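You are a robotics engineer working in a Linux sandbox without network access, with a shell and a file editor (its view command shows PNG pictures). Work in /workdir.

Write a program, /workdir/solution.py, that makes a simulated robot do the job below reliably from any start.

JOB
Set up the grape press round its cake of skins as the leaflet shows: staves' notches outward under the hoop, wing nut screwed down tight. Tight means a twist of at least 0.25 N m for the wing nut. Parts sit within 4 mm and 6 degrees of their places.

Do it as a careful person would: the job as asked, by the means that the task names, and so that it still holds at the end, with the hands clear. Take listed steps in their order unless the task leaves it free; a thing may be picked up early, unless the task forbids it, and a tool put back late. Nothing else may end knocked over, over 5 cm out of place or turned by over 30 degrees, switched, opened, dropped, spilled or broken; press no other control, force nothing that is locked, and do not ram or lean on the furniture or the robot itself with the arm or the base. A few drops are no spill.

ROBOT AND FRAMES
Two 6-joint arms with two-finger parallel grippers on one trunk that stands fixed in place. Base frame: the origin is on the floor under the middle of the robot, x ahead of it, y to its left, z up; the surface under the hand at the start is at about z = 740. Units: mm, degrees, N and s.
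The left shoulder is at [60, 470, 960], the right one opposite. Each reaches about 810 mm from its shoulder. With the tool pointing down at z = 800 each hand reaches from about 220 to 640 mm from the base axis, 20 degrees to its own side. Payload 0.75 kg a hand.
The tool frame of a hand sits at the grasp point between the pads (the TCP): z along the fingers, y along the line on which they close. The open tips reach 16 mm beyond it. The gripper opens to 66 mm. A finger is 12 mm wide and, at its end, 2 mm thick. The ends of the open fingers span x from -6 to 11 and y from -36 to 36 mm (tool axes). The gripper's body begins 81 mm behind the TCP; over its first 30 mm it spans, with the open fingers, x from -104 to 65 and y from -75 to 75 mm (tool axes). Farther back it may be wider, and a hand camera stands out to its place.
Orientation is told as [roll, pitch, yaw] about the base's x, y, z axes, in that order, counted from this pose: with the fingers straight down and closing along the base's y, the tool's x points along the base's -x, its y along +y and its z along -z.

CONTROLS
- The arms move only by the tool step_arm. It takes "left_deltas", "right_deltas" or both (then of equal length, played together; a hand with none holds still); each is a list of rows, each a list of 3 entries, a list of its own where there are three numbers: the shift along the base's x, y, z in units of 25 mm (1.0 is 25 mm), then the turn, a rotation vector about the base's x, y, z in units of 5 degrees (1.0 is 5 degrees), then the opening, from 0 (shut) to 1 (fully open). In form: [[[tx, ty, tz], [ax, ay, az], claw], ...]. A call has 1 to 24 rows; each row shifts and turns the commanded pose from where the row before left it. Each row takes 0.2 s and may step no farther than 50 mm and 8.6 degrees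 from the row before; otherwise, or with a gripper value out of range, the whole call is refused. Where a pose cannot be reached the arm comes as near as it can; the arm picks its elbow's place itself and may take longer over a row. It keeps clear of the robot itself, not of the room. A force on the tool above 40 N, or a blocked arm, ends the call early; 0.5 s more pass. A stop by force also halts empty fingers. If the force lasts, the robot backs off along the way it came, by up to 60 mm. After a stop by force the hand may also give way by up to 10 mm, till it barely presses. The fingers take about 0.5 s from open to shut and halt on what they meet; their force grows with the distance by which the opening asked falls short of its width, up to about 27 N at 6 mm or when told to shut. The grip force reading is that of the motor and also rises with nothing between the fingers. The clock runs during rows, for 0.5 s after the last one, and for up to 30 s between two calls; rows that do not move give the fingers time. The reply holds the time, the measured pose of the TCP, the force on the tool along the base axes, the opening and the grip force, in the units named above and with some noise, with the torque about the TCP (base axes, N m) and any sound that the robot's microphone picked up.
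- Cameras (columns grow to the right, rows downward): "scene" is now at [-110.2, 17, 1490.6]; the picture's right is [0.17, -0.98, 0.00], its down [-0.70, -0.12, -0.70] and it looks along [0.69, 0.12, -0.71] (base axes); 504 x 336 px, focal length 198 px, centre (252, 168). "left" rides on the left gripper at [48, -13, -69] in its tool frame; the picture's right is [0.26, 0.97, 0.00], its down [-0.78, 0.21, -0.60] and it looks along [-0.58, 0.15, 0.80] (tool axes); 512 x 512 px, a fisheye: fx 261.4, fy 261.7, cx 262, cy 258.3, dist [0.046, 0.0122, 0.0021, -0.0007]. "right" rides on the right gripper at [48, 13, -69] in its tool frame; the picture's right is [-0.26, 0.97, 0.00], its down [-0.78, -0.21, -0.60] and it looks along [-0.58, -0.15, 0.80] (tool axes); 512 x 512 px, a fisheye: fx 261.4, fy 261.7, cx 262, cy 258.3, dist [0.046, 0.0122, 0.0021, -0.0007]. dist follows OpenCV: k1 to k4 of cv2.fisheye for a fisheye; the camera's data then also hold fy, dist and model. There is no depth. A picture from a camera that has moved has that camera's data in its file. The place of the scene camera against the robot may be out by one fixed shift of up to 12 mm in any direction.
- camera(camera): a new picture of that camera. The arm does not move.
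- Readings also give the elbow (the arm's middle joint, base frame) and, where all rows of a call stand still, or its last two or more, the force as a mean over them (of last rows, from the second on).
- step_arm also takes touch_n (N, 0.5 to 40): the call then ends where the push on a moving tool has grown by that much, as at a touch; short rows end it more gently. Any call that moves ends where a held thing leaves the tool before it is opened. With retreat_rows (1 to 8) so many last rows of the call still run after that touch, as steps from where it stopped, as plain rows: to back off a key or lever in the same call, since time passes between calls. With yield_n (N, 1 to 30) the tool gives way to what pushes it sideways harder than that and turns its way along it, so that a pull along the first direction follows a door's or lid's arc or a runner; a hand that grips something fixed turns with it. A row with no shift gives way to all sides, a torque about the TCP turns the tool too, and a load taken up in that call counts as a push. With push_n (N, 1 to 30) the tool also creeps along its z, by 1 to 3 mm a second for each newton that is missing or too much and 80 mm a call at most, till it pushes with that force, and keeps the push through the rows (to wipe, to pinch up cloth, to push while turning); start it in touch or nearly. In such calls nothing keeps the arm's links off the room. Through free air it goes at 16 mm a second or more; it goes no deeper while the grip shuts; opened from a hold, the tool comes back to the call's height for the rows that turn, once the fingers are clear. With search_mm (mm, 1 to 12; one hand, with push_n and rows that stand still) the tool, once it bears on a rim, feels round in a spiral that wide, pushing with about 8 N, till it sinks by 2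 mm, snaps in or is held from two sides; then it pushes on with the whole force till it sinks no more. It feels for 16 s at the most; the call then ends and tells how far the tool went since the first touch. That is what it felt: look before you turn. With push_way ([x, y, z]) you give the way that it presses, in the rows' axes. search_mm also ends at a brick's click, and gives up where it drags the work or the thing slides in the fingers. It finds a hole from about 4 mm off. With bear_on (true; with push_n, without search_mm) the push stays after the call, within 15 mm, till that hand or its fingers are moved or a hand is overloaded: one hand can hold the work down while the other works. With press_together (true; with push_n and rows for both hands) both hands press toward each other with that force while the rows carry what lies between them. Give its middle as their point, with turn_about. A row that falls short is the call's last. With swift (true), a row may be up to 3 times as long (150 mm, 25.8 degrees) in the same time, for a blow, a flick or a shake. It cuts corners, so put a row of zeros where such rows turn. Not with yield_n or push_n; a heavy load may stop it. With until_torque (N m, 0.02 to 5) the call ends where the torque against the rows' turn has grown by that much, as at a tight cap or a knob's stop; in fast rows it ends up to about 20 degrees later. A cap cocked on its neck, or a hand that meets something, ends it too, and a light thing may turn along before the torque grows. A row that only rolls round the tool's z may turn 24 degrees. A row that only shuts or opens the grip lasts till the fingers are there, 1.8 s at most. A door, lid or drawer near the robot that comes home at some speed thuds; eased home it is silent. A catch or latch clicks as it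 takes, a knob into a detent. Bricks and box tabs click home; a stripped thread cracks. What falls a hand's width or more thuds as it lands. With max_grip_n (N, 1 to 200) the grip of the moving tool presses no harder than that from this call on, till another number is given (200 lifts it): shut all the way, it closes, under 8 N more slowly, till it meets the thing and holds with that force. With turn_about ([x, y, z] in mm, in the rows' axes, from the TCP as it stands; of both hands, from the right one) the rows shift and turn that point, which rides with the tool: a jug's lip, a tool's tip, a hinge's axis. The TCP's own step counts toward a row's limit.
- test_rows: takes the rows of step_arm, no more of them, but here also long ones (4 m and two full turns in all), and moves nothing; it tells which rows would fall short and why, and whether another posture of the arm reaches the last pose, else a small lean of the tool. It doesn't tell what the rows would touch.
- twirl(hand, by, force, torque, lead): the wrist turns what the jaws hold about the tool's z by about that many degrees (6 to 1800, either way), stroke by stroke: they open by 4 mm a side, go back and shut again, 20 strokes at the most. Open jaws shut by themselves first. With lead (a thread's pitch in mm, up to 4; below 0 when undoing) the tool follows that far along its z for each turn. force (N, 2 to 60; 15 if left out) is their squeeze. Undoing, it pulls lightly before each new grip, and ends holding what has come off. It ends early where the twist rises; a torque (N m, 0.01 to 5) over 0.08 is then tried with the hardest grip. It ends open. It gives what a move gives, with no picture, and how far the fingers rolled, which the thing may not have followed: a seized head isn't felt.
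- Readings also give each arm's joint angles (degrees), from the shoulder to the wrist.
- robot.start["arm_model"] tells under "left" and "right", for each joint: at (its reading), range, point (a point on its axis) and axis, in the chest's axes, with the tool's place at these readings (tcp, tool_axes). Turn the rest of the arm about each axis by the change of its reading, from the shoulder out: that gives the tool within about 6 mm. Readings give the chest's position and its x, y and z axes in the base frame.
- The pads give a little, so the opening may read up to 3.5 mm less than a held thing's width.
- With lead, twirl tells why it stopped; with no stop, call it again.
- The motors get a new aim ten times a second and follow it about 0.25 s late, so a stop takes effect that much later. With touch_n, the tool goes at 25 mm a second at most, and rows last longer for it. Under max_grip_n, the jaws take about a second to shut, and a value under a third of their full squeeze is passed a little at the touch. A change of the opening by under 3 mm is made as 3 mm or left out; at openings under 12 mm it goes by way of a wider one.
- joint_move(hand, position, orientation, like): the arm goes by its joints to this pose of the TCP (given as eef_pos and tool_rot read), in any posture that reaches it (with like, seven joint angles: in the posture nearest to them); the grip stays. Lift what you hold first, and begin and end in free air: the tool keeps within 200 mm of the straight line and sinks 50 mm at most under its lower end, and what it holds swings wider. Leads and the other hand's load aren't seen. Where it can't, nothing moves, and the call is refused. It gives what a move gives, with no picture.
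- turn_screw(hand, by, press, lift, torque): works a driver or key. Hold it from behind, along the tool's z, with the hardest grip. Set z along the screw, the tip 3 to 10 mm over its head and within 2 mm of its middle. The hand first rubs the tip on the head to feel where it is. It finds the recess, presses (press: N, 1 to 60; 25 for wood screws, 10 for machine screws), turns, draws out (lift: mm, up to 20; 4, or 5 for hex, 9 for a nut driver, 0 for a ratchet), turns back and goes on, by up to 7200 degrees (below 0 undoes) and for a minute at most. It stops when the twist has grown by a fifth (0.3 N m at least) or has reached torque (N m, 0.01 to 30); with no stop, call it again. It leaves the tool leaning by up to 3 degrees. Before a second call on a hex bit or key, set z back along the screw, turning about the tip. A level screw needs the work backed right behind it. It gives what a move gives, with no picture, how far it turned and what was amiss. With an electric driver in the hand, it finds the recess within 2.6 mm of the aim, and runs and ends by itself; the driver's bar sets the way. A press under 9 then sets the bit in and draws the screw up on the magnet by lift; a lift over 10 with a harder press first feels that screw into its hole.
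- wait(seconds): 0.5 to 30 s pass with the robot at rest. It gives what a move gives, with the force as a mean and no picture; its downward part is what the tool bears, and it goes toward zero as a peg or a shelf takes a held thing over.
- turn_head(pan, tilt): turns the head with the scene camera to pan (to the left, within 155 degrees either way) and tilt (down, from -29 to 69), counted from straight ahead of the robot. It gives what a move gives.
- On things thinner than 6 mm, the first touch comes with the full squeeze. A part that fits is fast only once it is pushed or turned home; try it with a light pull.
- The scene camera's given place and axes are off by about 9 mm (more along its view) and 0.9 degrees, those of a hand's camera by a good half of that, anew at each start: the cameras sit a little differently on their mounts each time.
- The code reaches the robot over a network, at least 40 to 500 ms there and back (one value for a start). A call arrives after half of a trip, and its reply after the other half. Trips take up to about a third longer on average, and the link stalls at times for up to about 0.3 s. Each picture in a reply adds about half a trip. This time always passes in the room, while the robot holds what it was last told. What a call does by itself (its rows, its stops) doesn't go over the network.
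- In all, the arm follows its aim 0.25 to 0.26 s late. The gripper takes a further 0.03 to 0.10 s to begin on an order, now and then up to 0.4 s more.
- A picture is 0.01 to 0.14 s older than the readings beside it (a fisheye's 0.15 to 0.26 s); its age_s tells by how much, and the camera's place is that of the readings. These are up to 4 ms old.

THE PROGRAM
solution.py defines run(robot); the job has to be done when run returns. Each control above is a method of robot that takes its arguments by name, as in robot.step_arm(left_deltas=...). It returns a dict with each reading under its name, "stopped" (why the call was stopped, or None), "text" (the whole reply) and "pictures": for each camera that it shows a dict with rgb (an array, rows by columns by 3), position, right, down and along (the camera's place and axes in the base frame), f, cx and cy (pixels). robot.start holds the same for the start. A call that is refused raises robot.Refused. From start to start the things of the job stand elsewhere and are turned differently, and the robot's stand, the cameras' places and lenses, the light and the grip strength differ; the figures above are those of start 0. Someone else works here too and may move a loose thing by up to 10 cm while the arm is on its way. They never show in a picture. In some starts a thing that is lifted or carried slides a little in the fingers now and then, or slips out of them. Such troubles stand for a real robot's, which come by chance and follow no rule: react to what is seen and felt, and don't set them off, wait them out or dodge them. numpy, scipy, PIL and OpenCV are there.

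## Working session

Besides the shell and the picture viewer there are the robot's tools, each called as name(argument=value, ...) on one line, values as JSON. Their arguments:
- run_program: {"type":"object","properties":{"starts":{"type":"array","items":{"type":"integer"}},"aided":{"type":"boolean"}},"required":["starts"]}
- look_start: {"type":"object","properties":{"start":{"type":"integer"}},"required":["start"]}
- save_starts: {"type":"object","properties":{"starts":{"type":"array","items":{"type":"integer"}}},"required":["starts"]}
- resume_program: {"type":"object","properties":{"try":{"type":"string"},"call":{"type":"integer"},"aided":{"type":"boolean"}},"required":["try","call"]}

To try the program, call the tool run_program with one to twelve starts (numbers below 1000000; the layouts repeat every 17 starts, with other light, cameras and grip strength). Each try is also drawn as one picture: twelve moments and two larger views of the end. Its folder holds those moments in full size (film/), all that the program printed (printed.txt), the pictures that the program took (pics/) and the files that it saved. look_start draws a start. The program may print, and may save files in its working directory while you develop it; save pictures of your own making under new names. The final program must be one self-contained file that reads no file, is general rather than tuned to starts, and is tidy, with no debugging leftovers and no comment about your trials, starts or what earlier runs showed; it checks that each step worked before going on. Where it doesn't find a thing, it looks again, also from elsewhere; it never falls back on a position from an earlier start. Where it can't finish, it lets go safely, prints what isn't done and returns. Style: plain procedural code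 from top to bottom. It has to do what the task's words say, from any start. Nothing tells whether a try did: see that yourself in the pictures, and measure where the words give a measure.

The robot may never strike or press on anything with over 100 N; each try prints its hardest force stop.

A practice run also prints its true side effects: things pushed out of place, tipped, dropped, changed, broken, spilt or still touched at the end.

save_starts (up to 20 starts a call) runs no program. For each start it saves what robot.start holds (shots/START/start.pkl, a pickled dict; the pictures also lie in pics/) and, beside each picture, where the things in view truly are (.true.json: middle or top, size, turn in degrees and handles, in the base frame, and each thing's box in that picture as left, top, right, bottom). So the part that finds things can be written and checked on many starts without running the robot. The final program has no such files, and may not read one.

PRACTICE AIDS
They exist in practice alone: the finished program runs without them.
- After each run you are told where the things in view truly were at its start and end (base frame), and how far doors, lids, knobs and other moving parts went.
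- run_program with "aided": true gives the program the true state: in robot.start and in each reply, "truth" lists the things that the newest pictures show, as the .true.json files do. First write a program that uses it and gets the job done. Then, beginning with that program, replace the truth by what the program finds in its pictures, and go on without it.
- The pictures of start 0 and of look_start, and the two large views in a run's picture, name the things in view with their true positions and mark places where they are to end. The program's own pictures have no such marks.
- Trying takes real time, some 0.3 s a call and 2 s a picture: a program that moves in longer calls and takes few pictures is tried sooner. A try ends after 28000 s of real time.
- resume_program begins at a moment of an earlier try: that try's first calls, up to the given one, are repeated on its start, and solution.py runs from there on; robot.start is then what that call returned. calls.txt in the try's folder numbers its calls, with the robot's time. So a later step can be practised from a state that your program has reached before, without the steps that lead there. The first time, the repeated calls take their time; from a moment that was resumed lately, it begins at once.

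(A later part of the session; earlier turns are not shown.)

resume_program(try="037_start77", call=721, aided=true)

```text
start 77: the program ran to its end; ended at 1761 s after 134 calls; force stops 0; side effects: none; picture: runs/040_start77/film.png
truly, at the start (base frame, mm): press base middle [535.0, 10.0, 840.0], turned -90.0 degrees; oak stave middle [381.0, -36.0, 791.0], turned 15.0 degrees; oak stave middle [474.0, 492.0, 791.0], turned 49.0 degrees; oak stave middle [445.0, 314.0, 796.0], turned -90.0 degrees; oak stave middle [621.0, 434.0, 791.0], turned 83.0 degrees; oak stave middle [675.0, 30.0, 791.0], turned 97.0 degrees; oak stave middle [391.0, 79.0, 791.0], turned 176.0 degrees; oak stave middle [358.0, 151.0, 791.0], turned -166.0 degrees; oak stave middle [511.0, 438.0, 791.0], turned 0.0 degrees; iron hoop middle [419.0, -254.0, 749.0], turned -83.0 degrees; half board middle [595.0, -170.0, 760.0], turned 86.0 degrees; dark block middle [685.0, -262.0, 752.0], turned 134.0 degrees; half board middle [568.0, -305.0, 760.0], turned 90.0 degrees; dark block middle [655.0, -421.0, 752.0], turned 38.0 degrees; pressure plate middle [401.0, -412.0, 750.0], turned 20.0 degrees; wing nut middle [623.0, 272.0, 757.0], turned -58.0 degrees
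truly, at the end (base frame, mm): press base middle [515.0, -9.0, 840.0], turned -89.0 degrees; oak stave middle [473.0, -53.0, 817.0], turned -134.0 degrees; oak stave middle [471.0, 33.0, 817.0], turned 136.0 degrees; oak stave middle [454.0, -10.0, 817.0], turned -179.0 degrees; oak stave middle [516.0, -70.0, 817.0], turned -88.0 degrees; oak stave middle [559.0, -52.0, 817.0], turned -44.0 degrees; oak stave middle [514.0, 52.0, 817.0], turned 91.0 degrees; iron hoop middle [515.0, -10.0, 855.0], turned -90.0 degrees; half board middle [516.0, -36.0, 860.0], turned -89.0 degrees; dark block middle [493.0, -10.0, 888.0], turned -90.0 degrees; half board middle [516.0, 19.0, 860.0], turned 90.0 degrees; dark block middle [538.0, -9.0, 888.0], turned 91.0 degrees; pressure plate middle [401.0, -412.0, 750.0], turned 20.0 degrees; wing nut middle [623.0, 272.0, 757.0], turned -58.0 degrees; leaflet middle [843.0, 40.0, 873.0], turned -96.0 degrees; stave holder middle [482.0, 289.0, 749.0], turned -90.0 degrees
[855 1760s] centre_blocks(0.9) None
[855 1760s] base [515.  -9.] -89.0 est[-3.1  3.6] 61/0 61/0 61/0 61/0 62/0 61/0 hoop(-0.0,-1.0,115,-1,0) board(0.5,-27.0,120,0,0) block(-22.0,-0.6,148,-1,0) board(1.5,28.0,120,-1,0) block(23.0,-0.4,148,0,0)
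[855 1760s] real 249
```

```bash
cd /workdir; ls; wc -l src/*.py; cat dev/drop.py; ls runs | tail -8
```

```text
dev
pics
runs
shots
solution.py
src
start0
tmp
    74 src/a_poses.py
   169 src/b_shapes.py
   163 src/c_filter.py
   625 src/d_vision.py
   144 src/e_motion.py
   151 src/f_clear.py
   271 src/g_plan.py
   150 src/h_look.py
   275 src/i_handle.py
   310 src/j_fit.py
   106 src/k_nut.py
   107 src/z_run.py
  2545 total
# practice only: lets parts go in the middle of a carry, to exercise the recovery
_send,_travel=send,travel
chance=np.random.default_rng(int(os.getcwd().split('start')[-1])) if (os:=__import__('os')) else 0
dropping=[False,0]
def travel(arm,goal):
    dropping[0]=arm.held is not None and dropping[1]<4 and chance.random()<(.13 if arm.held.kind is STAVE else .22)
    try: return _travel(arm,goal)
    finally: dropping[0]=False
def send(arm,rows,**o):
    if not dropping[0]: return _send(arm,rows,**o)
    dropping[0]=False;dropping[1]+=1;k=max(1,int(len(rows)*chance.random()**1.5))
    say('DROP',arm.held.kind.name,k,len(rows),'from',middle_of(arm.held))
    wide=(arm.grip.width+14)/OPEN;still=[[0,0,0],[0,0,0]]
    for r in rows[k:][::-1]: arm.command=pose(arm.command[:3,3]-25*np.array(r[0]))@pose(turn=-5*np.array(r[1]))@pose(-arm.command[:3,3])@arm.command
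    _send(arm,rows[:k-1]+[rows[k-1][:2]+[wide]]+[still+[wide]]*3+[still+[0]]*5);say('  dropped at',middle_of(arm.held))
    arm.way,arm.adrift=np.zeros(6),True;arm.command=tool_at(arm,arm.read-trailing(arm,arm.read))
    return 'the thing left the tool'
037_start80
037_start82
037_start84
038_start77
039_start72
040_start77
x007a
x007b
```

```bash
cd /workdir; cat src/z_run.py
```

```text
# ------------------------------------------------------------------ the job

def begin(robot):
    world.robot, world.cov, world.things = robot, np.zeros((0, 0)), []
    world.edge_votes, world.table_edge, world.bad_spots = 0, TABLE_AREA[0], []
    world.unseen, world.searched = np.ones(len(CELLS), bool), False
    world.at_work, world.clues = False, {}
    world.dice = np.random.default_rng(0)
    world.arms = [new_arm(side, robot.start) for side in ("left", "right")]
    take_readings(robot.start)
    world.base = new_thing(BASE, pose((450, 0, TABLE)), None, [150, 150, 0.3, 0.1, 0.1, 20])
    world.things.append(world.base)


def free_far_parts(site):
    """Brings nearer the parts that the press would bar once it is built."""
    for _ in range(5):
        complete_stock()
        plan = next(filter(None, (plan_to_free(part, site) for part in loose_parts())), None)
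        if plan is None:
            break
        say('free',plan.thing.kind.name,middle_of(plan.thing))#DEV
        pick(plan)
        put_away(plan.arm)


def make_room():
    """Sees to it that the arms reach all parts and slots, if need be by drawing the press near."""
    site = plan_site()
    for _ in range(4):
        free_far_parts(site)
        left = (inv(where(world.base)) @ site)[:3, 3] * [1, 1, 0]
        if norm(left) < 6:
            break
        say('draw',left,true_press())#DEV
        shove(world.base, 86 * left / norm(left) + 31 * UP, left / norm(left), norm(left))
        look_at_thing(world.base)
    return True


def fit_staves():
    """Fills the slots, the farthest first, and looks whether all the staves still stand."""
    for _ in range(3):
        for seat in sorted(STAVE_SEATS, key=lambda seat: -(where(world.base) @ seat)[0, 3]):
            filled = any(np.allclose(stave.seat, seat) for stave in seated(STAVE))
            if not (filled or fill(STAVE, [seat])):
                return False
        if all([is_seated(stave, stave.seat) for stave in survey_staves(world.arms)]):
            return True
    return False


def fit_hoop():
    if not fill(HOOP, all_turns(HOOP_SEAT, 180)):
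        return False
    straighten_staves()
    return True


def fit_boards():
    return all(fill(BOARD, [seat]) for seat in BOARD_SEATS)


def fit_blocks():
    if not all(fill(BLOCK, all_turns(seat, 180)) for seat in BLOCK_SEATS):
        return False
    centre_blocks(2.0)
    return True


def fit_plate():
    if not fill(PLATE, all_turns(PLATE_SEAT, 20)):
        return False
    centre_blocks(2.8)
    return True


def fit_nut():
    return fill(NUT, all_turns(NUT_SEAT, 20))


def tighten_nut():
    return screw_down(seated(NUT)[0])


def check_press():
    """Looks whether the blocks, which alone are free to shift, have kept their places."""
    return misfit(survey_blocks()) < 4


def run(robot):
    begin(robot)
    steps = [("finding the press", first_look), ("making room", make_room),
             ("the staves", fit_staves), ("the hoop", fit_hoop), ("the boards", fit_boards),
             ("the blocks", fit_blocks), ("the plate", fit_plate), ("starting the nut", fit_nut),
             ("tightening the nut", tighten_nut), ("keeping the blocks even", check_press)]
    try:
        while steps and steps[0][1]():
            steps.pop(0)
    except robot.Refused as refusal:
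        print("The robot refused a move:", refusal)
    for arm in world.arms:
        put_away(arm)
        park(arm)
    print("Not done: " + ", ".join(name for name, _ in steps) if steps else "The press is set up.")
```

```bash
cd /workdir; tail -30 runs/040_start77/out.txt; cat src/a_poses.py src/e_motion.py
```

```text
[732 1496s]   blocks [ 0.9  0.8 -0.3] [-1.3  1.6  6.4] block(-20.0,-1.7,148,0,0) block(21.0,-2.4,148,7,0)
[745 1514s]   astride right 2.5 [-42.   0.  17.] [ 0.6  0.2 -0.3  0.1  0.   0.1] [-5.8 -3.1  0.6]
[748 1519s]   slid 22.9 [ 0.5  0.1 -0.9 -0.1  0.  -0. ] [ 7.3  4.  -1.9]
[762 1557s]   blocks [ 0.9  1.3 -0.2] [-0.3 -0.6 -0.5] block(-20.0,-1.7,148,0,0) block(23.0,-0.4,148,0,0)
[762 1557s] centre_blocks(2.0) None
[772 1587s]   blocks [ 0.5  1.4 -0.2] [-0.2 -0.8 -0.7] block(-20.0,-1.7,148,0,0) block(23.0,-0.4,148,0,0)
[785 1613s]   astride left 2.6 [-42.   0.  17.] [ 0.3  0.5  0.3 -0.  -0.  -0. ] [-4.9  5.3  0.6]
[791 1621s]   slid 23.0 [-0.6  0.6 -0.6 -0.1 -0.2 -0.1] [-3.7  3.5  1.2]
[802 1647s]   blocks [ 1.5  0.8 -0. ] [-0.4 -1.1 -0.5] block(-21.0,-1.6,148,-1,0) block(23.0,-0.4,148,0,0)
[815 1671s]   astride left 2.4 [-42.   0.  17.] [ 0.3 -0.4 -0.3 -0.   0.1 -0.2] [ 4.1 -3.1 -1.9]
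[817 1675s]   slid 22.9 [ 0.2 -0.   0.   0.2  0.1  0.1] [-5.1  3.4 -2.1]
[828 1702s]   blocks [ 0.5 -0.8 -0.7] [-0.6 -1.  -1.4] block(-23.0,-0.6,148,0,0) block(22.0,-1.4,148,-1,0)
[840 1727s]   astride left 2.5 [42.  0. 17.] [-0.2 -0.6  0.1  0.2 -0.1  0.5] [-0.1  0.2  1.3]
[845 1734s]   slid 22.9 [ 0.1 -0.2 -0.8  0.  -0.  -0.1] [-5.5  3.2 -0.1]
[855 1760s]   blocks [-0.2 -0.2 -0.5] [ 0.2 -1.   0. ] block(-22.0,-0.6,148,-1,0) block(23.0,-0.4,148,0,0)
[855 1760s] centre_blocks(0.9) None
[855 1760s] base [515.  -9.] -89.0 est[-3.1  3.6] 61/0 61/0 61/0 61/0 62/0 61/0 hoop(-0.0,-1.0,115,-1,0) board(0.5,-27.0,120,0,0) block(-22.0,-0.6,148,-1,0) board(1.5,28.0,120,-1,0) block(23.0,-0.4,148,0,0)
[855 1760s] real 249
"""Sets up the grape press: staves, hoop, boards, blocks, plate and wing nut.

The hand cameras find the parts by fitting their shapes to the pictures. One
Kalman filter keeps the parts' places together with the errors of the arms'
joints and of the cameras' mounts. Units are mm, degrees and N.
"""
import itertools
from types import SimpleNamespace

import cv2
import numpy as np
from numpy.linalg import inv, norm, solve
from scipy.spatial.transform import Rotation

TABLE = 740.0
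TABLE_AREA = (170, 950, -720, 720)
UP = np.array([0.0, 0.0, 1.0])
world = SimpleNamespace()


# ------------------------------------------------------------------ poses

def pose(shift=(0, 0, 0), turn=(0, 0, 0)):
    """A 4 x 4 pose from a position and a rotation vector."""
    T = np.eye(4)
    T[:3, :3] = cv2.Rodrigues(np.radians(np.asarray(turn, float)))[0]
    T[:3, 3] = shift
    return T


def spin(x=0.0, y=0.0, z=0.0):
    return pose(turn=(x, y, z))


def nudge(twist):
    return pose(twist[:3], twist[3:])


def gap(T):
    """The position and rotation vector of a pose: the inverse of nudge."""
    w = np.array([T[2, 1] - T[1, 2], T[0, 2] - T[2, 0], T[1, 0] - T[0, 1]]) / 2
    if norm(w) < 1e-3 and np.trace(T[:3, :3]) > 0:
        return np.r_[T[:3, 3], np.degrees(w)]
    return np.r_[T[:3, 3], np.degrees(cv2.Rodrigues(T[:3, :3])[0].ravel())]


def apply(T, points):
    return np.asarray(points, float) @ T[:3, :3].T + T[:3, 3]


def moved(T, shift):
    return pose(shift) @ T


def raised(T, height):
    return moved(T, height * UP)


def heading(v):
    return np.degrees(np.arctan2(v[1], v[0]))


def wrap(angle, period=360):
    return (angle + period / 2) % period - period / 2


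def between(A, B, share):
    """The pose that lies this share of the straight way from A to B."""
    return A @ nudge(share * gap(inv(A) @ B))


def pointing(place, azimuth, lean=0.0, roll=0.0):
    """A tool pose whose fingers lean from straight down toward the azimuth."""
    return pose(place, (0, 0, azimuth)) @ spin(y=-lean) @ spin(z=roll) @ spin(y=180)


# ------------------------------------------------------------------ moving

OPEN = 66.0
FRICTION = np.array([0.13, 1.0, 0.4, 0.15, 0.18, 0.15])
SAG = np.array([0, 1.5, 0, 0, 0, 0])
LAG_RANGE = np.array([[-0.6, -1.0, -0.8, -0.8, -0.8, -0.8], [0.6, 1.2, 1.4, 0.8, 0.8, 0.8]])
JITTER = np.array([0.1, 0.15, 0.22, 0.35, 0.25, 0.4])


def read_pose(reply, side):
    roll, pitch, yaw = reply[side + "_tool_rot"]
    return pose(reply[side + "_eef_pos"], (0, 0, yaw)) @ spin(y=pitch) @ spin(x=roll) @ spin(y=180)


def take_readings(reply):
    for arm in world.arms:
        arm.read = joints_for(arm, read_pose(reply, arm.side))
        arm.width = reply[arm.side + "_grip_width"]


def load_on(arm, q):
    """A factor for each joint's sag and friction: the shoulder's grows as the arm reaches out."""
    out = norm(wrist_of(arm, tool_at(arm, q))[:2])
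    return np.array([1, max(out / 500 - 0.12, 0.15), 1, 1, 1, 1])


def trailing(arm, q):
    """How far the joints come to rest from their command, given the way they last moved."""
    return arm.lag + load_on(arm, q) * (SAG - arm.friction * arm.way)


def new_arm(side, start):
    """An arm at its start. Its lag is the part of the joints' trailing that has to be learned."""
    sign = -1 if side == "left" else 1
    tool, shot = read_pose(start, side), start["pictures"][side]
    lens = np.eye(4)
    lens[:3] = np.transpose([shot["right"], shot["down"], shot["along"], shot["position"]])
    arm = SimpleNamespace(
        side=side, shoulder=np.array([60, -470 * sign, 960.0]),
        signs=np.array([sign, 1, 1, sign, 1, sign]), offsets=np.zeros(6), play=np.zeros(6),
        at=new_unknowns(OFFSET_SPREAD), play_at=new_unknowns(PLAY_SPREAD), way=np.zeros(6),
        command=pointing(tool[:3, 3] + 7 * UP, 0), opening=OPEN, white=None, held=None,
        adrift=False, knows_press=False)
    arm.read = arm.read_at_picture = joints_for(arm, tool)
    arm.lag = arm.read - joints_for(arm, arm.command) - load_on(arm, arm.read) * SAG
    arm.friction = FRICTION
    arm.lag_cov = np.array([np.diag([1, (friction / 8) ** 2]) for friction in FRICTION])
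    arm.camera = new_thing(None, nudge(gap(inv(tool) @ lens)), arm, MOUNT_SPREAD)
    return arm


def row_to(arm, command):
    shift = command[:3, 3] - arm.command[:3, 3]
    turn = gap(command @ inv(arm.command))[3:]
    count = int(max(norm(shift) / 48, norm(turn) / 8.4)) + 1
    arm.command = command
    return [[(shift / count / 25).tolist(), (turn / count / 5).tolist(), arm.opening / OPEN]] * count


def send(arm, rows, **options):
    """Plays rows on one arm and tells why they were stopped, if they were."""
    for first in range(0, len(rows), 24):
        reply = world.robot.step_arm(**{arm.side + "_deltas": rows[first:first + 24]}, **options)
        take_readings(reply)
        world.reply = reply
        if reply["stopped"] or arm.side + " hand out of reach" in reply["text"]:
            arm.way, arm.adrift = np.zeros(6), True
            arm.command = tool_at(arm, arm.read - trailing(arm, arm.read))
            return reply["stopped"] or "out of reach"
    return None


def learn_lag(arm, command, shift):
    """Improves each joint's lag and friction from how far it trails its command.

    After a stop, or where no lag can explain it, the command was not what it was taken for.
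    """
    surprise, load = arm.read - command - trailing(arm, arm.read), load_on(arm, arm.read)
    telling = (shift * arm.way > 0.15) | (surprise * arm.way < 0)
    telling |= np.abs(surprise) > 2 * arm.friction * load
    if arm.adrift or np.abs(surprise).max() > 1.8:
        arm.command = tool_at(arm, command + surprise * (telling | (norm(shift) > 3)))
        arm.adrift = norm(shift) <= 3
        return
    slope = np.c_[np.ones(6), -arm.way * load]
    spread = np.einsum("jab,jb->ja", arm.lag_cov, slope)
    gain = telling[:, None] * spread / ((slope * spread).sum(1) + JITTER ** 2)[:, None]
    lag, arm.friction = arm.lag + gain[:, 0] * surprise, arm.friction + gain[:, 1] * surprise
    arm.lag = np.clip(lag, *LAG_RANGE)
    arm.command = tool_at(arm, command + lag - arm.lag)
    arm.lag_cov = arm.lag_cov - gain[:, :, None] * spread[:, None]


def note_load(arm):
    """A load taken up or let go changes how far the arm sags."""
    arm.lag_cov[:, 0, 0] += np.square([0, 0.25, 0.25, 0, 0.15, 0])


def follow(arm, path, free=True, **options):
    """Leads the arm through true joint angles, allowing for its joints' sag and friction."""
    before = last = arm.read
    command, rows = joints_for(arm, arm.command), []
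    for q in path:
        aim = q - arm.offsets - arm.play
        moving = np.abs(aim - last) > 0.06
        arm.way = np.where(moving, np.sign(aim - last), arm.way)
        command = np.where(moving, aim - trailing(arm, aim), command)
        last = np.where(moving, aim, last)
        rows += row_to(arm, tool_at(arm, command))
    stopped = send(arm, rows + row_to(arm, arm.command), **options)
    shift = arm.read - before
    arm.lag_cov[:, 0, 0] += (0.012 * norm(shift)) ** 2 + (JITTER / 4) ** 2
    if free and not stopped:
        learn_lag(arm, command, shift)
    return stopped


def straight(arm, A, B, pace):
    """Joint angles along the straight way from A to B, a pace apart."""
    far = max(norm(B[:3, 3] - A[:3, 3]) / pace, norm(gap(inv(A) @ B)[3:]) / min(7, pace / 3))
    return [joints_for(arm, between(A, B, share)) for share in np.linspace(0, 1, int(far) + 2)[1:]]


def glide(arm, goal, pace=12, **options):
    return follow(arm, straight(arm, where(arm), goal, pace), **options)


def settle(arm, goal, slack=1.0, point=(0, 0, 0), weights=(1, 1, 1)):
    """Goes to a pose near by, and corrects until the point of the tool is within the slack."""
    for _ in range(5):
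        here = where(arm)
        off = norm((apply(goal, point) - apply(here, point)) * weights)
        if off < slack and norm(gap(inv(here) @ goal)[3:]) < max(0.7, slack / 2):
            return True
        if glide(arm, goal):
            return False
    return False


def set_opening(arm, opening, **options):
    arm.opening = float(np.clip(opening, 0, OPEN))
    return send(arm, row_to(arm, arm.command) * 3, **options)
```

```bash
cd /workdir; cat src/h_look.py src/i_handle.py
```

```text
# ------------------------------------------------------------------ looking about

# Hand poses for the first look round, high over the table: place, azimuth, lean.
FIRST_VIEWS = [((330, 250, 1060), -45, 10), ((250, 200, 1010), -80, 0), ((450, 280, 1030), -65, 20),
               ((330, 130, 1060), -10, 15), ((300, 380, 1040), 0, 15)]


def visible(arm, tool, points, farthest, leaving=None):
    """Which of the points the arm's camera would see well from this tool pose."""
    to_camera = inv(tool @ arm.camera.frame)
    local = apply(to_camera, points)
    distance = norm(local, axis=1)
    scene = [(fingertips(OPEN) + finger_roots(OPEN), inv(arm.camera.frame)),
             (PLATFORM.solids, to_camera)]
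    scene += [(thing.kind.solids, to_camera @ where(thing))
              for thing in world.things if thing is not leaving]
    unhidden = cast(scene, local / distance[:, None])[0] > distance - 15
    return unhidden & (local[:, 2] > 0.65 * distance) & (distance < farthest)


def find_press(pic):
    """Follows the press as a whole, or finds it anew, and then measures it part by part."""
    base = world.base
    share, parts = in_sight(pic, base, 600), parts_on(base)
    if share < 0.1:
        return True
    if not track(pic, base, [doubt_of(base, [4, 4, 0, 0, 0, 3])], parts):
        if share < 0.4:
            return True
        say('  PRESS NOT SEEN')#DEV
        if not (track(pic, base, [doubt_of(base, [15, 15, 0, 0, 0, 8])] * 3, parts)
                or find_base(pic)):
            return False
    if parts and norm(middle_of(base) - where(pic.camera)[:3, 3]) < 330:
        for thing in [base] + [part for part in parts if part.kind is not STAVE]:
            track(pic, thing)
    return True


def unsettle_press():
    """After a touch, the parts on the press may lie a little differently."""
    for part in parts_on(world.base):
        if part.kind is not STAVE:
            loosen(part, [1, 1, 0, 0, 0, 1.5])


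def look_round(arm):
    """Takes a picture and brings everything that it shows up to date."""
    pic = take_picture(arm)
    if find_press(pic):
        take_stock(pic)
        world.unseen &= ~visible(arm, where(arm), CELLS, 380)
    return pic


def clear_the_way(arm):
    return all(park(other) for other in world.arms if other is not arm)


def look_at(points, thing=None, arms=None):
    """Takes a free hand's camera to where it sees most of the points, and looks."""
    middle, scene, views = points.mean(0), scene_without(), []
    for arm in arms or [arm for arm in world.arms if arm.held is None]:
        azimuths = heading(middle - arm.shoulder) + world.dice.uniform(-70, 70, 120)
        tools = np.array([
            pointing(middle, azimuth, world.dice.uniform(0, 60), world.dice.normal(0, 15))
            @ pose((0, 0, -world.dice.uniform(90, 260))) @ pose(turn=world.dice.normal(0, 10, 3))
            for azimuth in azimuths])
        tools = tools[(strain(arm, tools) < 1.5) & (height_of(hand_points(OPEN), tools) > OVERHEAD)]
        if len(tools):
            for tool in tools[clearance(hand_points(OPEN), tools, scene) >= AMPLE][:25]:
                share = visible(arm, tool, points, 400, thing).mean()
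                bother = norm(tool[:3, 3] - middle) + 0.15 * norm((tool - where(arm))[:3, 3])
                views.append((bother / 600 - share, arm, tool))
    for _, arm, tool in sorted(views, key=lambda view: view[0])[:3]:
        if clear_the_way(arm) and travel(arm, tool):
            set_opening(arm, OPEN)
            return look_round(arm)
    return None


def look_at_thing(thing):
    return look_at(apply(where(thing), thing.kind.cloud[::len(thing.kind.cloud) // 25]), thing)


def missing_kinds():
    return [sort for sort, count in STOCK if sort.grips and len(things_of(sort)) < count]


def doubtful_things():
    return [thing for thing in loose_parts() if thing.visits < 2
            and (thing.sightings < 2 or (lookalikes(thing) and thing.facing < SURE_OF_FACING))]


def search_table():
    """Looks at some large patch of the table that hasn't been seen lately."""
    near_an_arm = np.min([norm(CELLS - arm.shoulder, axis=1) for arm in world.arms], 0) < 790
    open_table = near_an_arm & (CELLS[:, 0] > world.table_edge)
    for leaflet in things_of(LEAFLET):
        open_table &= apply(inv(where(leaflet)), CELLS)[:, 0] < 0
    open_table &= norm((CELLS - middle_of(world.base))[:, :2], axis=1) > 110
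    if (world.unseen & open_table).sum() < 8:
        world.unseen[:] = True
    left = np.flatnonzero(world.unseen & open_table)
    near = norm(CELLS[left, None] - CELLS[left], axis=2) < 110
    patch = left[near[(near.sum(1) * world.dice.uniform(0.7, 1, len(left))).argmax()]]
    look_at(CELLS[patch])
    world.unseen[patch] &= world.unseen[patch].mean() < 0.8


def complete_stock(needed=None):
    """Looks closer at doubtful things and searches for missing ones, until all are found.

    A search that has failed is made again only when the needed kind has run out.
    """
    for _ in range(16):
        doubtful, missing = doubtful_things(), missing_kinds()
        if doubtful:
            doubtful[0].visits += 1
            look_at_thing(doubtful[0])
        elif missing and (not world.searched or (needed in missing and not loose_parts(needed))):
            search_table()
        else:
            break
    world.searched = True
    world.unseen &= bool(missing_kinds())


def first_look():
    """Calibrates both hands against the press, and finds the parts."""
    for arm in world.arms:
        clear_the_way(arm)
        side, found = np.sign(arm.shoulder[1]), 0
        for place, azimuth, lean in FIRST_VIEWS:
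            tool = pointing(np.array(place) * [1, side, 1], azimuth * side, lean)
            follow(arm, joint_steps([true_joints(arm), joints_for(arm, tool)]))
            if found >= 2:
                look_round(arm)
                continue
            pic = take_picture(arm)
            if not found:
                calibrate_mount(pic)
            found += (found and track(pic, world.base)) or find_base(pic)
        arm.knows_press = found > 0
    if not all(arm.knows_press for arm in world.arms):
        return False
    complete_stock()
    return True


# ------------------------------------------------------------------ taking and setting down

EMPTY = 1.2


def call_in_doubt(thing):
    """Has a loose thing looked at again before it is trusted."""
    thing.sightings, thing.visits, thing.elusive = 1, 0, False


def still_there(pic, thing):
    """Measures a loose thing anew, and tells whether it is still about where it was.

    One that was missed before, and has since been seen from elsewhere, is just hard to make out.
    """
    before = where(thing)
    loosen(thing, [1.5, 1.5, 0.3, 0.2, 0.2, 1.5])
    if track(pic, thing, [doubt_of(thing, [7, 7, 0.3, 0.2, 0.2, 8])]):
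        change = gap(inv(before) @ where(thing))
        return norm(change[:3]) < 12 and norm(change[3:]) < 15
    if thing.elusive and thing.sightings > 1:
        return True
    call_in_doubt(thing)
    thing.elusive = True
    return False


def rise(arm, height):
    """Lifts the hand straight up, and toward the shoulder where the arm is too short for that."""
    inward = (arm.shoulder - where(arm)[:3, 3]) * [1, 1, 0]
    goals = [moved(where(arm), height * (UP + share * inward / norm(inward)))
             for share in (0, 0.15, 0.3, 0.6, 1)]
    return not glide(arm, next((goal for goal in goals if reachable(arm, goal)), goals[-1]), 8)


def take_hold(plan):
    """Closes the jaws on a thing, by sight, and tells whether they have it."""
    arm, thing, grip, way = plan.arm, plan.thing, plan.grip, plan.way

    def goal(height):
        return raised(swung(thing, way.swing), height) @ tipped(grip, way.tip).tool

    opening = grip.width + way.play
    thing.facing = min(thing.facing, SURE_OF_FACING)
    clear_the_way(arm)
    set_opening(arm, min(opening, arm.opening))
    if not travel(arm, goal(HOVER)):
        return False
    set_opening(arm, opening)
    pic = take_picture(arm)
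    if not (find_press(pic) and still_there(pic, thing)):
        return False
    settle(arm, goal(22), min(way.play / 9, 2.5), PAD)
    if not still_there(take_picture(arm), thing):
        rise(arm, HOVER - 22)
        return False
    settle(arm, goal(5), min(way.play / 11, 2), PAD)
    track(take_picture(arm), thing, [doubt_of(thing, [3, 3, 0.3, 0.2, 0.2, 3])])
    settle(arm, goal(0), 1.2, PAD)
    miss = gap(inv(where(arm)) @ goal(0)) * [1, 0, 1, 0, 1, 0]
    set_opening(arm, 0)
    set_opening(arm, 0)
    if not -4.5 < arm.width - grip.width < 2.5:
        set_opening(arm, opening)
        rise(arm, HOVER)
        call_in_doubt(thing)
        return False
    put(thing, where(arm) @ nudge(miss) @ inv(grip.tool), arm, [1.5, 1.5, 1.5, 2.5, 2.5, 2.5])
    arm.held, arm.grip, arm.gripped = thing, grip, arm.width
    return True


def pick(plan):
    """Lifts a thing as planned, and tells whether it is in the hand."""
    arm, thing = plan.arm, plan.thing
    from_table, T = lies_flat(thing), where(thing)
    if not take_hold(plan):
        return False
    thing.facing *= T[2, 2] > 0.9
    world.at_work, world.clues = True, {}
    note_load(arm)
    lift = HOVER if T[2, 3] < TABLE + 60 else thing.kind.lift
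    if not (rise(arm, lift) and see_held(arm, 1)):
        return False
    if from_table and not (plan.way.tip or is_secure(arm)):
        say('  SLID')#DEV
        set_down(arm, resting(thing.kind, where(thing)))
    return arm.held is not None


def is_secure(arm):
    """Whether the pads still have the held thing well between them."""
    pad = apply(inv(arm.held.frame), [PAD])
    return arm.width > arm.gripped - 2 and distance_to(arm.held.kind, pad)[0] < 1.5


def check_grip(arm):
    """Notices a part that has slipped out of the hand."""
    if arm.held is not None and arm.width < EMPTY:
        say('  LOST')#DEV
        forget(arm.held)
        arm.held = None
        set_opening(arm, 20)
        rise(arm, HOVER)


def slide_of(arm, size):
    """The covariance of a slide between the jaws, in the held thing's frame."""
    A = adjoint(inv(arm.held.frame) @ pose(PAD))
    return A @ np.diag(np.square([size, 0.15, size, 0.25, 2.5 * size, 0.25])) @ A.T


def see_held(arm, slide=0.3):
    """Measures the held thing and the press in one picture. After a carry, the slide is 1."""
    if arm.width < EMPTY:
        return False
    pic = take_picture(arm)
    loosen(world.base, [0.3, 0.3, 0, 0, 0, 0.2])
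    world.cov[arm.held.at, arm.held.at] += slide_of(arm, slide)
    slight, far = [slide_of(arm, 3)], [slide_of(arm, 9)] * 2
    seen = track(pic, arm.held, slight + far * (slide >= 1)) or track(pic, arm.held, far)
    return find_press(pic) and seen


def carry(arm, seat):
    """Takes the held thing to the press, above its seat, and looks whether it is still held well."""
    sort = arm.held.kind
    place = moved(seat, sort.lift * UP + sort.aside * outward(seat))
    return travel(arm, tool_for(arm, place)) and see_held(arm, 1) and is_secure(arm)


def held_grip(arm):
    return SimpleNamespace(tool=inv(arm.held.frame), width=arm.grip.width, cost=0,
                           least_room=-1, fits=arm.grip.fits)


def tool_for(arm, place):
    """The tool pose that puts the held thing at this place of the press."""
    return where(world.base) @ place @ inv(arm.held.frame)


def error_from(arm, place):
    return gap(inv(where(world.base) @ place) @ where(arm.held))


def align(arm, place, slack):
    """Brings the held thing to a place of the press by sight, and tells whether it is about there."""
    for _ in range(4):
        goal = tool_for(arm, place)
        room = clearance(hand_points(arm.width), goal[None], scene_without())
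        if room < -1 or not reachable(arm, goal):
            say('  align: no room',room,reachable(arm,goal))#DEV
            return False
        settle(arm, goal, slack, arm.held.frame[:3, 3], (1, 1, 0.5))
        if not see_held(arm):
            return False
        error = error_from(arm, place)
        shift, turn = norm(error[:3] * [1, 1, 0.5]), norm(error[3:])
        if shift < slack and turn < 1 + slack / 2:
            break
    if not(shift < slack + 2.5 and turn < 4): say('  align: off',error)#DEV
    return shift < slack + 2.5 and turn < 4


def feed(arm, places, pace=1.5):
    """Leads the held thing slowly through places of the press, where it may touch."""
    tools = [where(arm)] + [tool_for(arm, place) for place in places]
    path = [q for A, B in zip(tools, tools[1:]) for q in straight(arm, A, B, pace)]
    return not follow(arm, path, free=False)


def press_down(arm, place):
    """Lowers the held thing to a place. The arm is soft: if it stops short, it is sent deeper."""
    for deeper in (0, 4, 8):
        feed(arm, [raised(place, -deeper)])
        if error_from(arm, place)[2] < 3:
            break
    say('  deeper',deeper,force(arm)) if deeper else 0#DEV


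def let_go(arm, play):
    """Opens the jaws, as far as the play or the room allows, and lifts the hand off the thing."""
    thing, scene = arm.held, scene_without()
    tools = np.array([raised(where(arm), height) for height in (0, 15, 30)])
    while play > 6 and clearance(hand_points(arm.grip.width + play), tools, scene, 8).min() < 1.5:
        play -= 2
    put(thing, where(thing), None, [2, 2, 2, 2, 2, 2])
    unsettle_press()
    arm.held = None
    set_opening(arm, arm.grip.width + play)
    note_load(arm)
    rise(arm, HOVER)
    return thing


def set_down(arm, spot):
    """Stands the held thing on the table, without pressing: a stave tips at a touch."""
    def goal(height):
        return raised(spot, height) @ inv(arm.held.frame)

    if norm((where(arm.held) - spot)[:2, 3]) < 15 or travel(arm, goal(HOVER)):
        see_held(arm, 1)
        settle(arm, goal(10), 2)
        see_held(arm)
        if arm.width < EMPTY:
            return False
        settle(arm, goal(2.2), 1.2, arm.held.frame[:3, 3])
        miss = gap(inv(raised(spot, 2.2)) @ where(arm.held))
        say('  before release',miss,force(arm))#DEV
        if norm(miss[:3]) < 5 and norm(miss[3:]) < 5:
            thing = let_go(arm, 20)
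            put(thing, spot, None, [3, 3, 0.3, 0.2, 0.2, 3])
            return still_there(take_picture(arm), thing)
        rise(arm, HOVER)
    if arm.width > EMPTY:
        world.bad_spots.append(spot[:2, 3])
    return False


def stopover_for(arm, seats=()):
    """A place on the table for the held part: if possible, one that gives a better grip for these
    seats; at worst, one where it is set down just as it hangs in the jaws."""
    part, grip = arm.held, [held_grip(arm)]
    before = np.array([[0 if other is arm else np.inf] for other in world.arms])
    anyhow = np.zeros((2, len(part.kind.grips)))
    tool = pointing((0, 0, 0), 0, 15)
    points = np.vstack([FINGER_POINTS, apply(part.frame, part.kind.cloud)])
    hanging = raised(tool, 1 - apply(tool, points)[:, 2].min()) @ part.frame
    return (seats and plan_stopover(part, grip, before, seat_costs(part.kind, seats).min(0))
            or plan_stopover(part, grip, before, anyhow)
            or best_stopover(part.kind, hanging, grip, before, anyhow, scene_without(part)))


def put_away(arm):
    """Sets down whatever the hand holds, where it is easy to take again."""
    for _ in range(5):
        check_grip(arm)
        stop = arm.held and stopover_for(arm)
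        if stop:
            set_down(arm, stop.spot)


def shove(thing, site, way, far):
    """Pushes a thing of the press with the shut fingertips, from a free site of its own frame."""
    ahead = where(thing)[:3, :3] @ way
    start = pose(apply(where(thing), site))
    costs = (grip_costs(start, SHOVES, scene_without(), 0) + [push.cost for push in SHOVES]
             + grip_costs(moved(start, (far + 6) * ahead), SHOVES, scene_without(thing), 0))
    side, index = cheapest(costs)
    arm = world.arms[side]

    def goal(height):
        return pose(apply(where(thing), site) + height * UP) @ SHOVES[index].tool

    if costs.min() == np.inf or not clear_the_way(arm):
        return False
    set_opening(arm, 0)
    if not travel(arm, goal(HOVER)):
        return False
    for height in (15, 0):
        find_press(take_picture(arm))
        settle(arm, goal(height), 1.2, TIP)
    here, steps = where(arm), np.arange(0, 20, 0.25)
    fingers = apply(inv(where(thing)) @ here, hand_points(0))
    free = sum(distance_to(thing.kind, fingers + step * way).min() > 0 for step in steps) / 4
    glide(arm, moved(here, (free + far) * ahead), 2, free=False)
    settle(arm, moved(here, (free + far) * ahead), 1.0, TIP)
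    gone = (apply(where(arm), TIP) - apply(here, TIP)) @ ahead - free
    say('  shoved',arm.side,round(costs.min(),1),free,round(far,1),round(gone,1),force(arm))#DEV
    thing.frame = thing.frame @ pose(max(gone, 0) * way)
    loosen(thing, np.array([1, 1, 0, 0, 0, 0.7]) * (1 + far / 6))
    glide(arm, moved(where(arm), -5 * ahead), 3)
    return rise(arm, HOVER)
```

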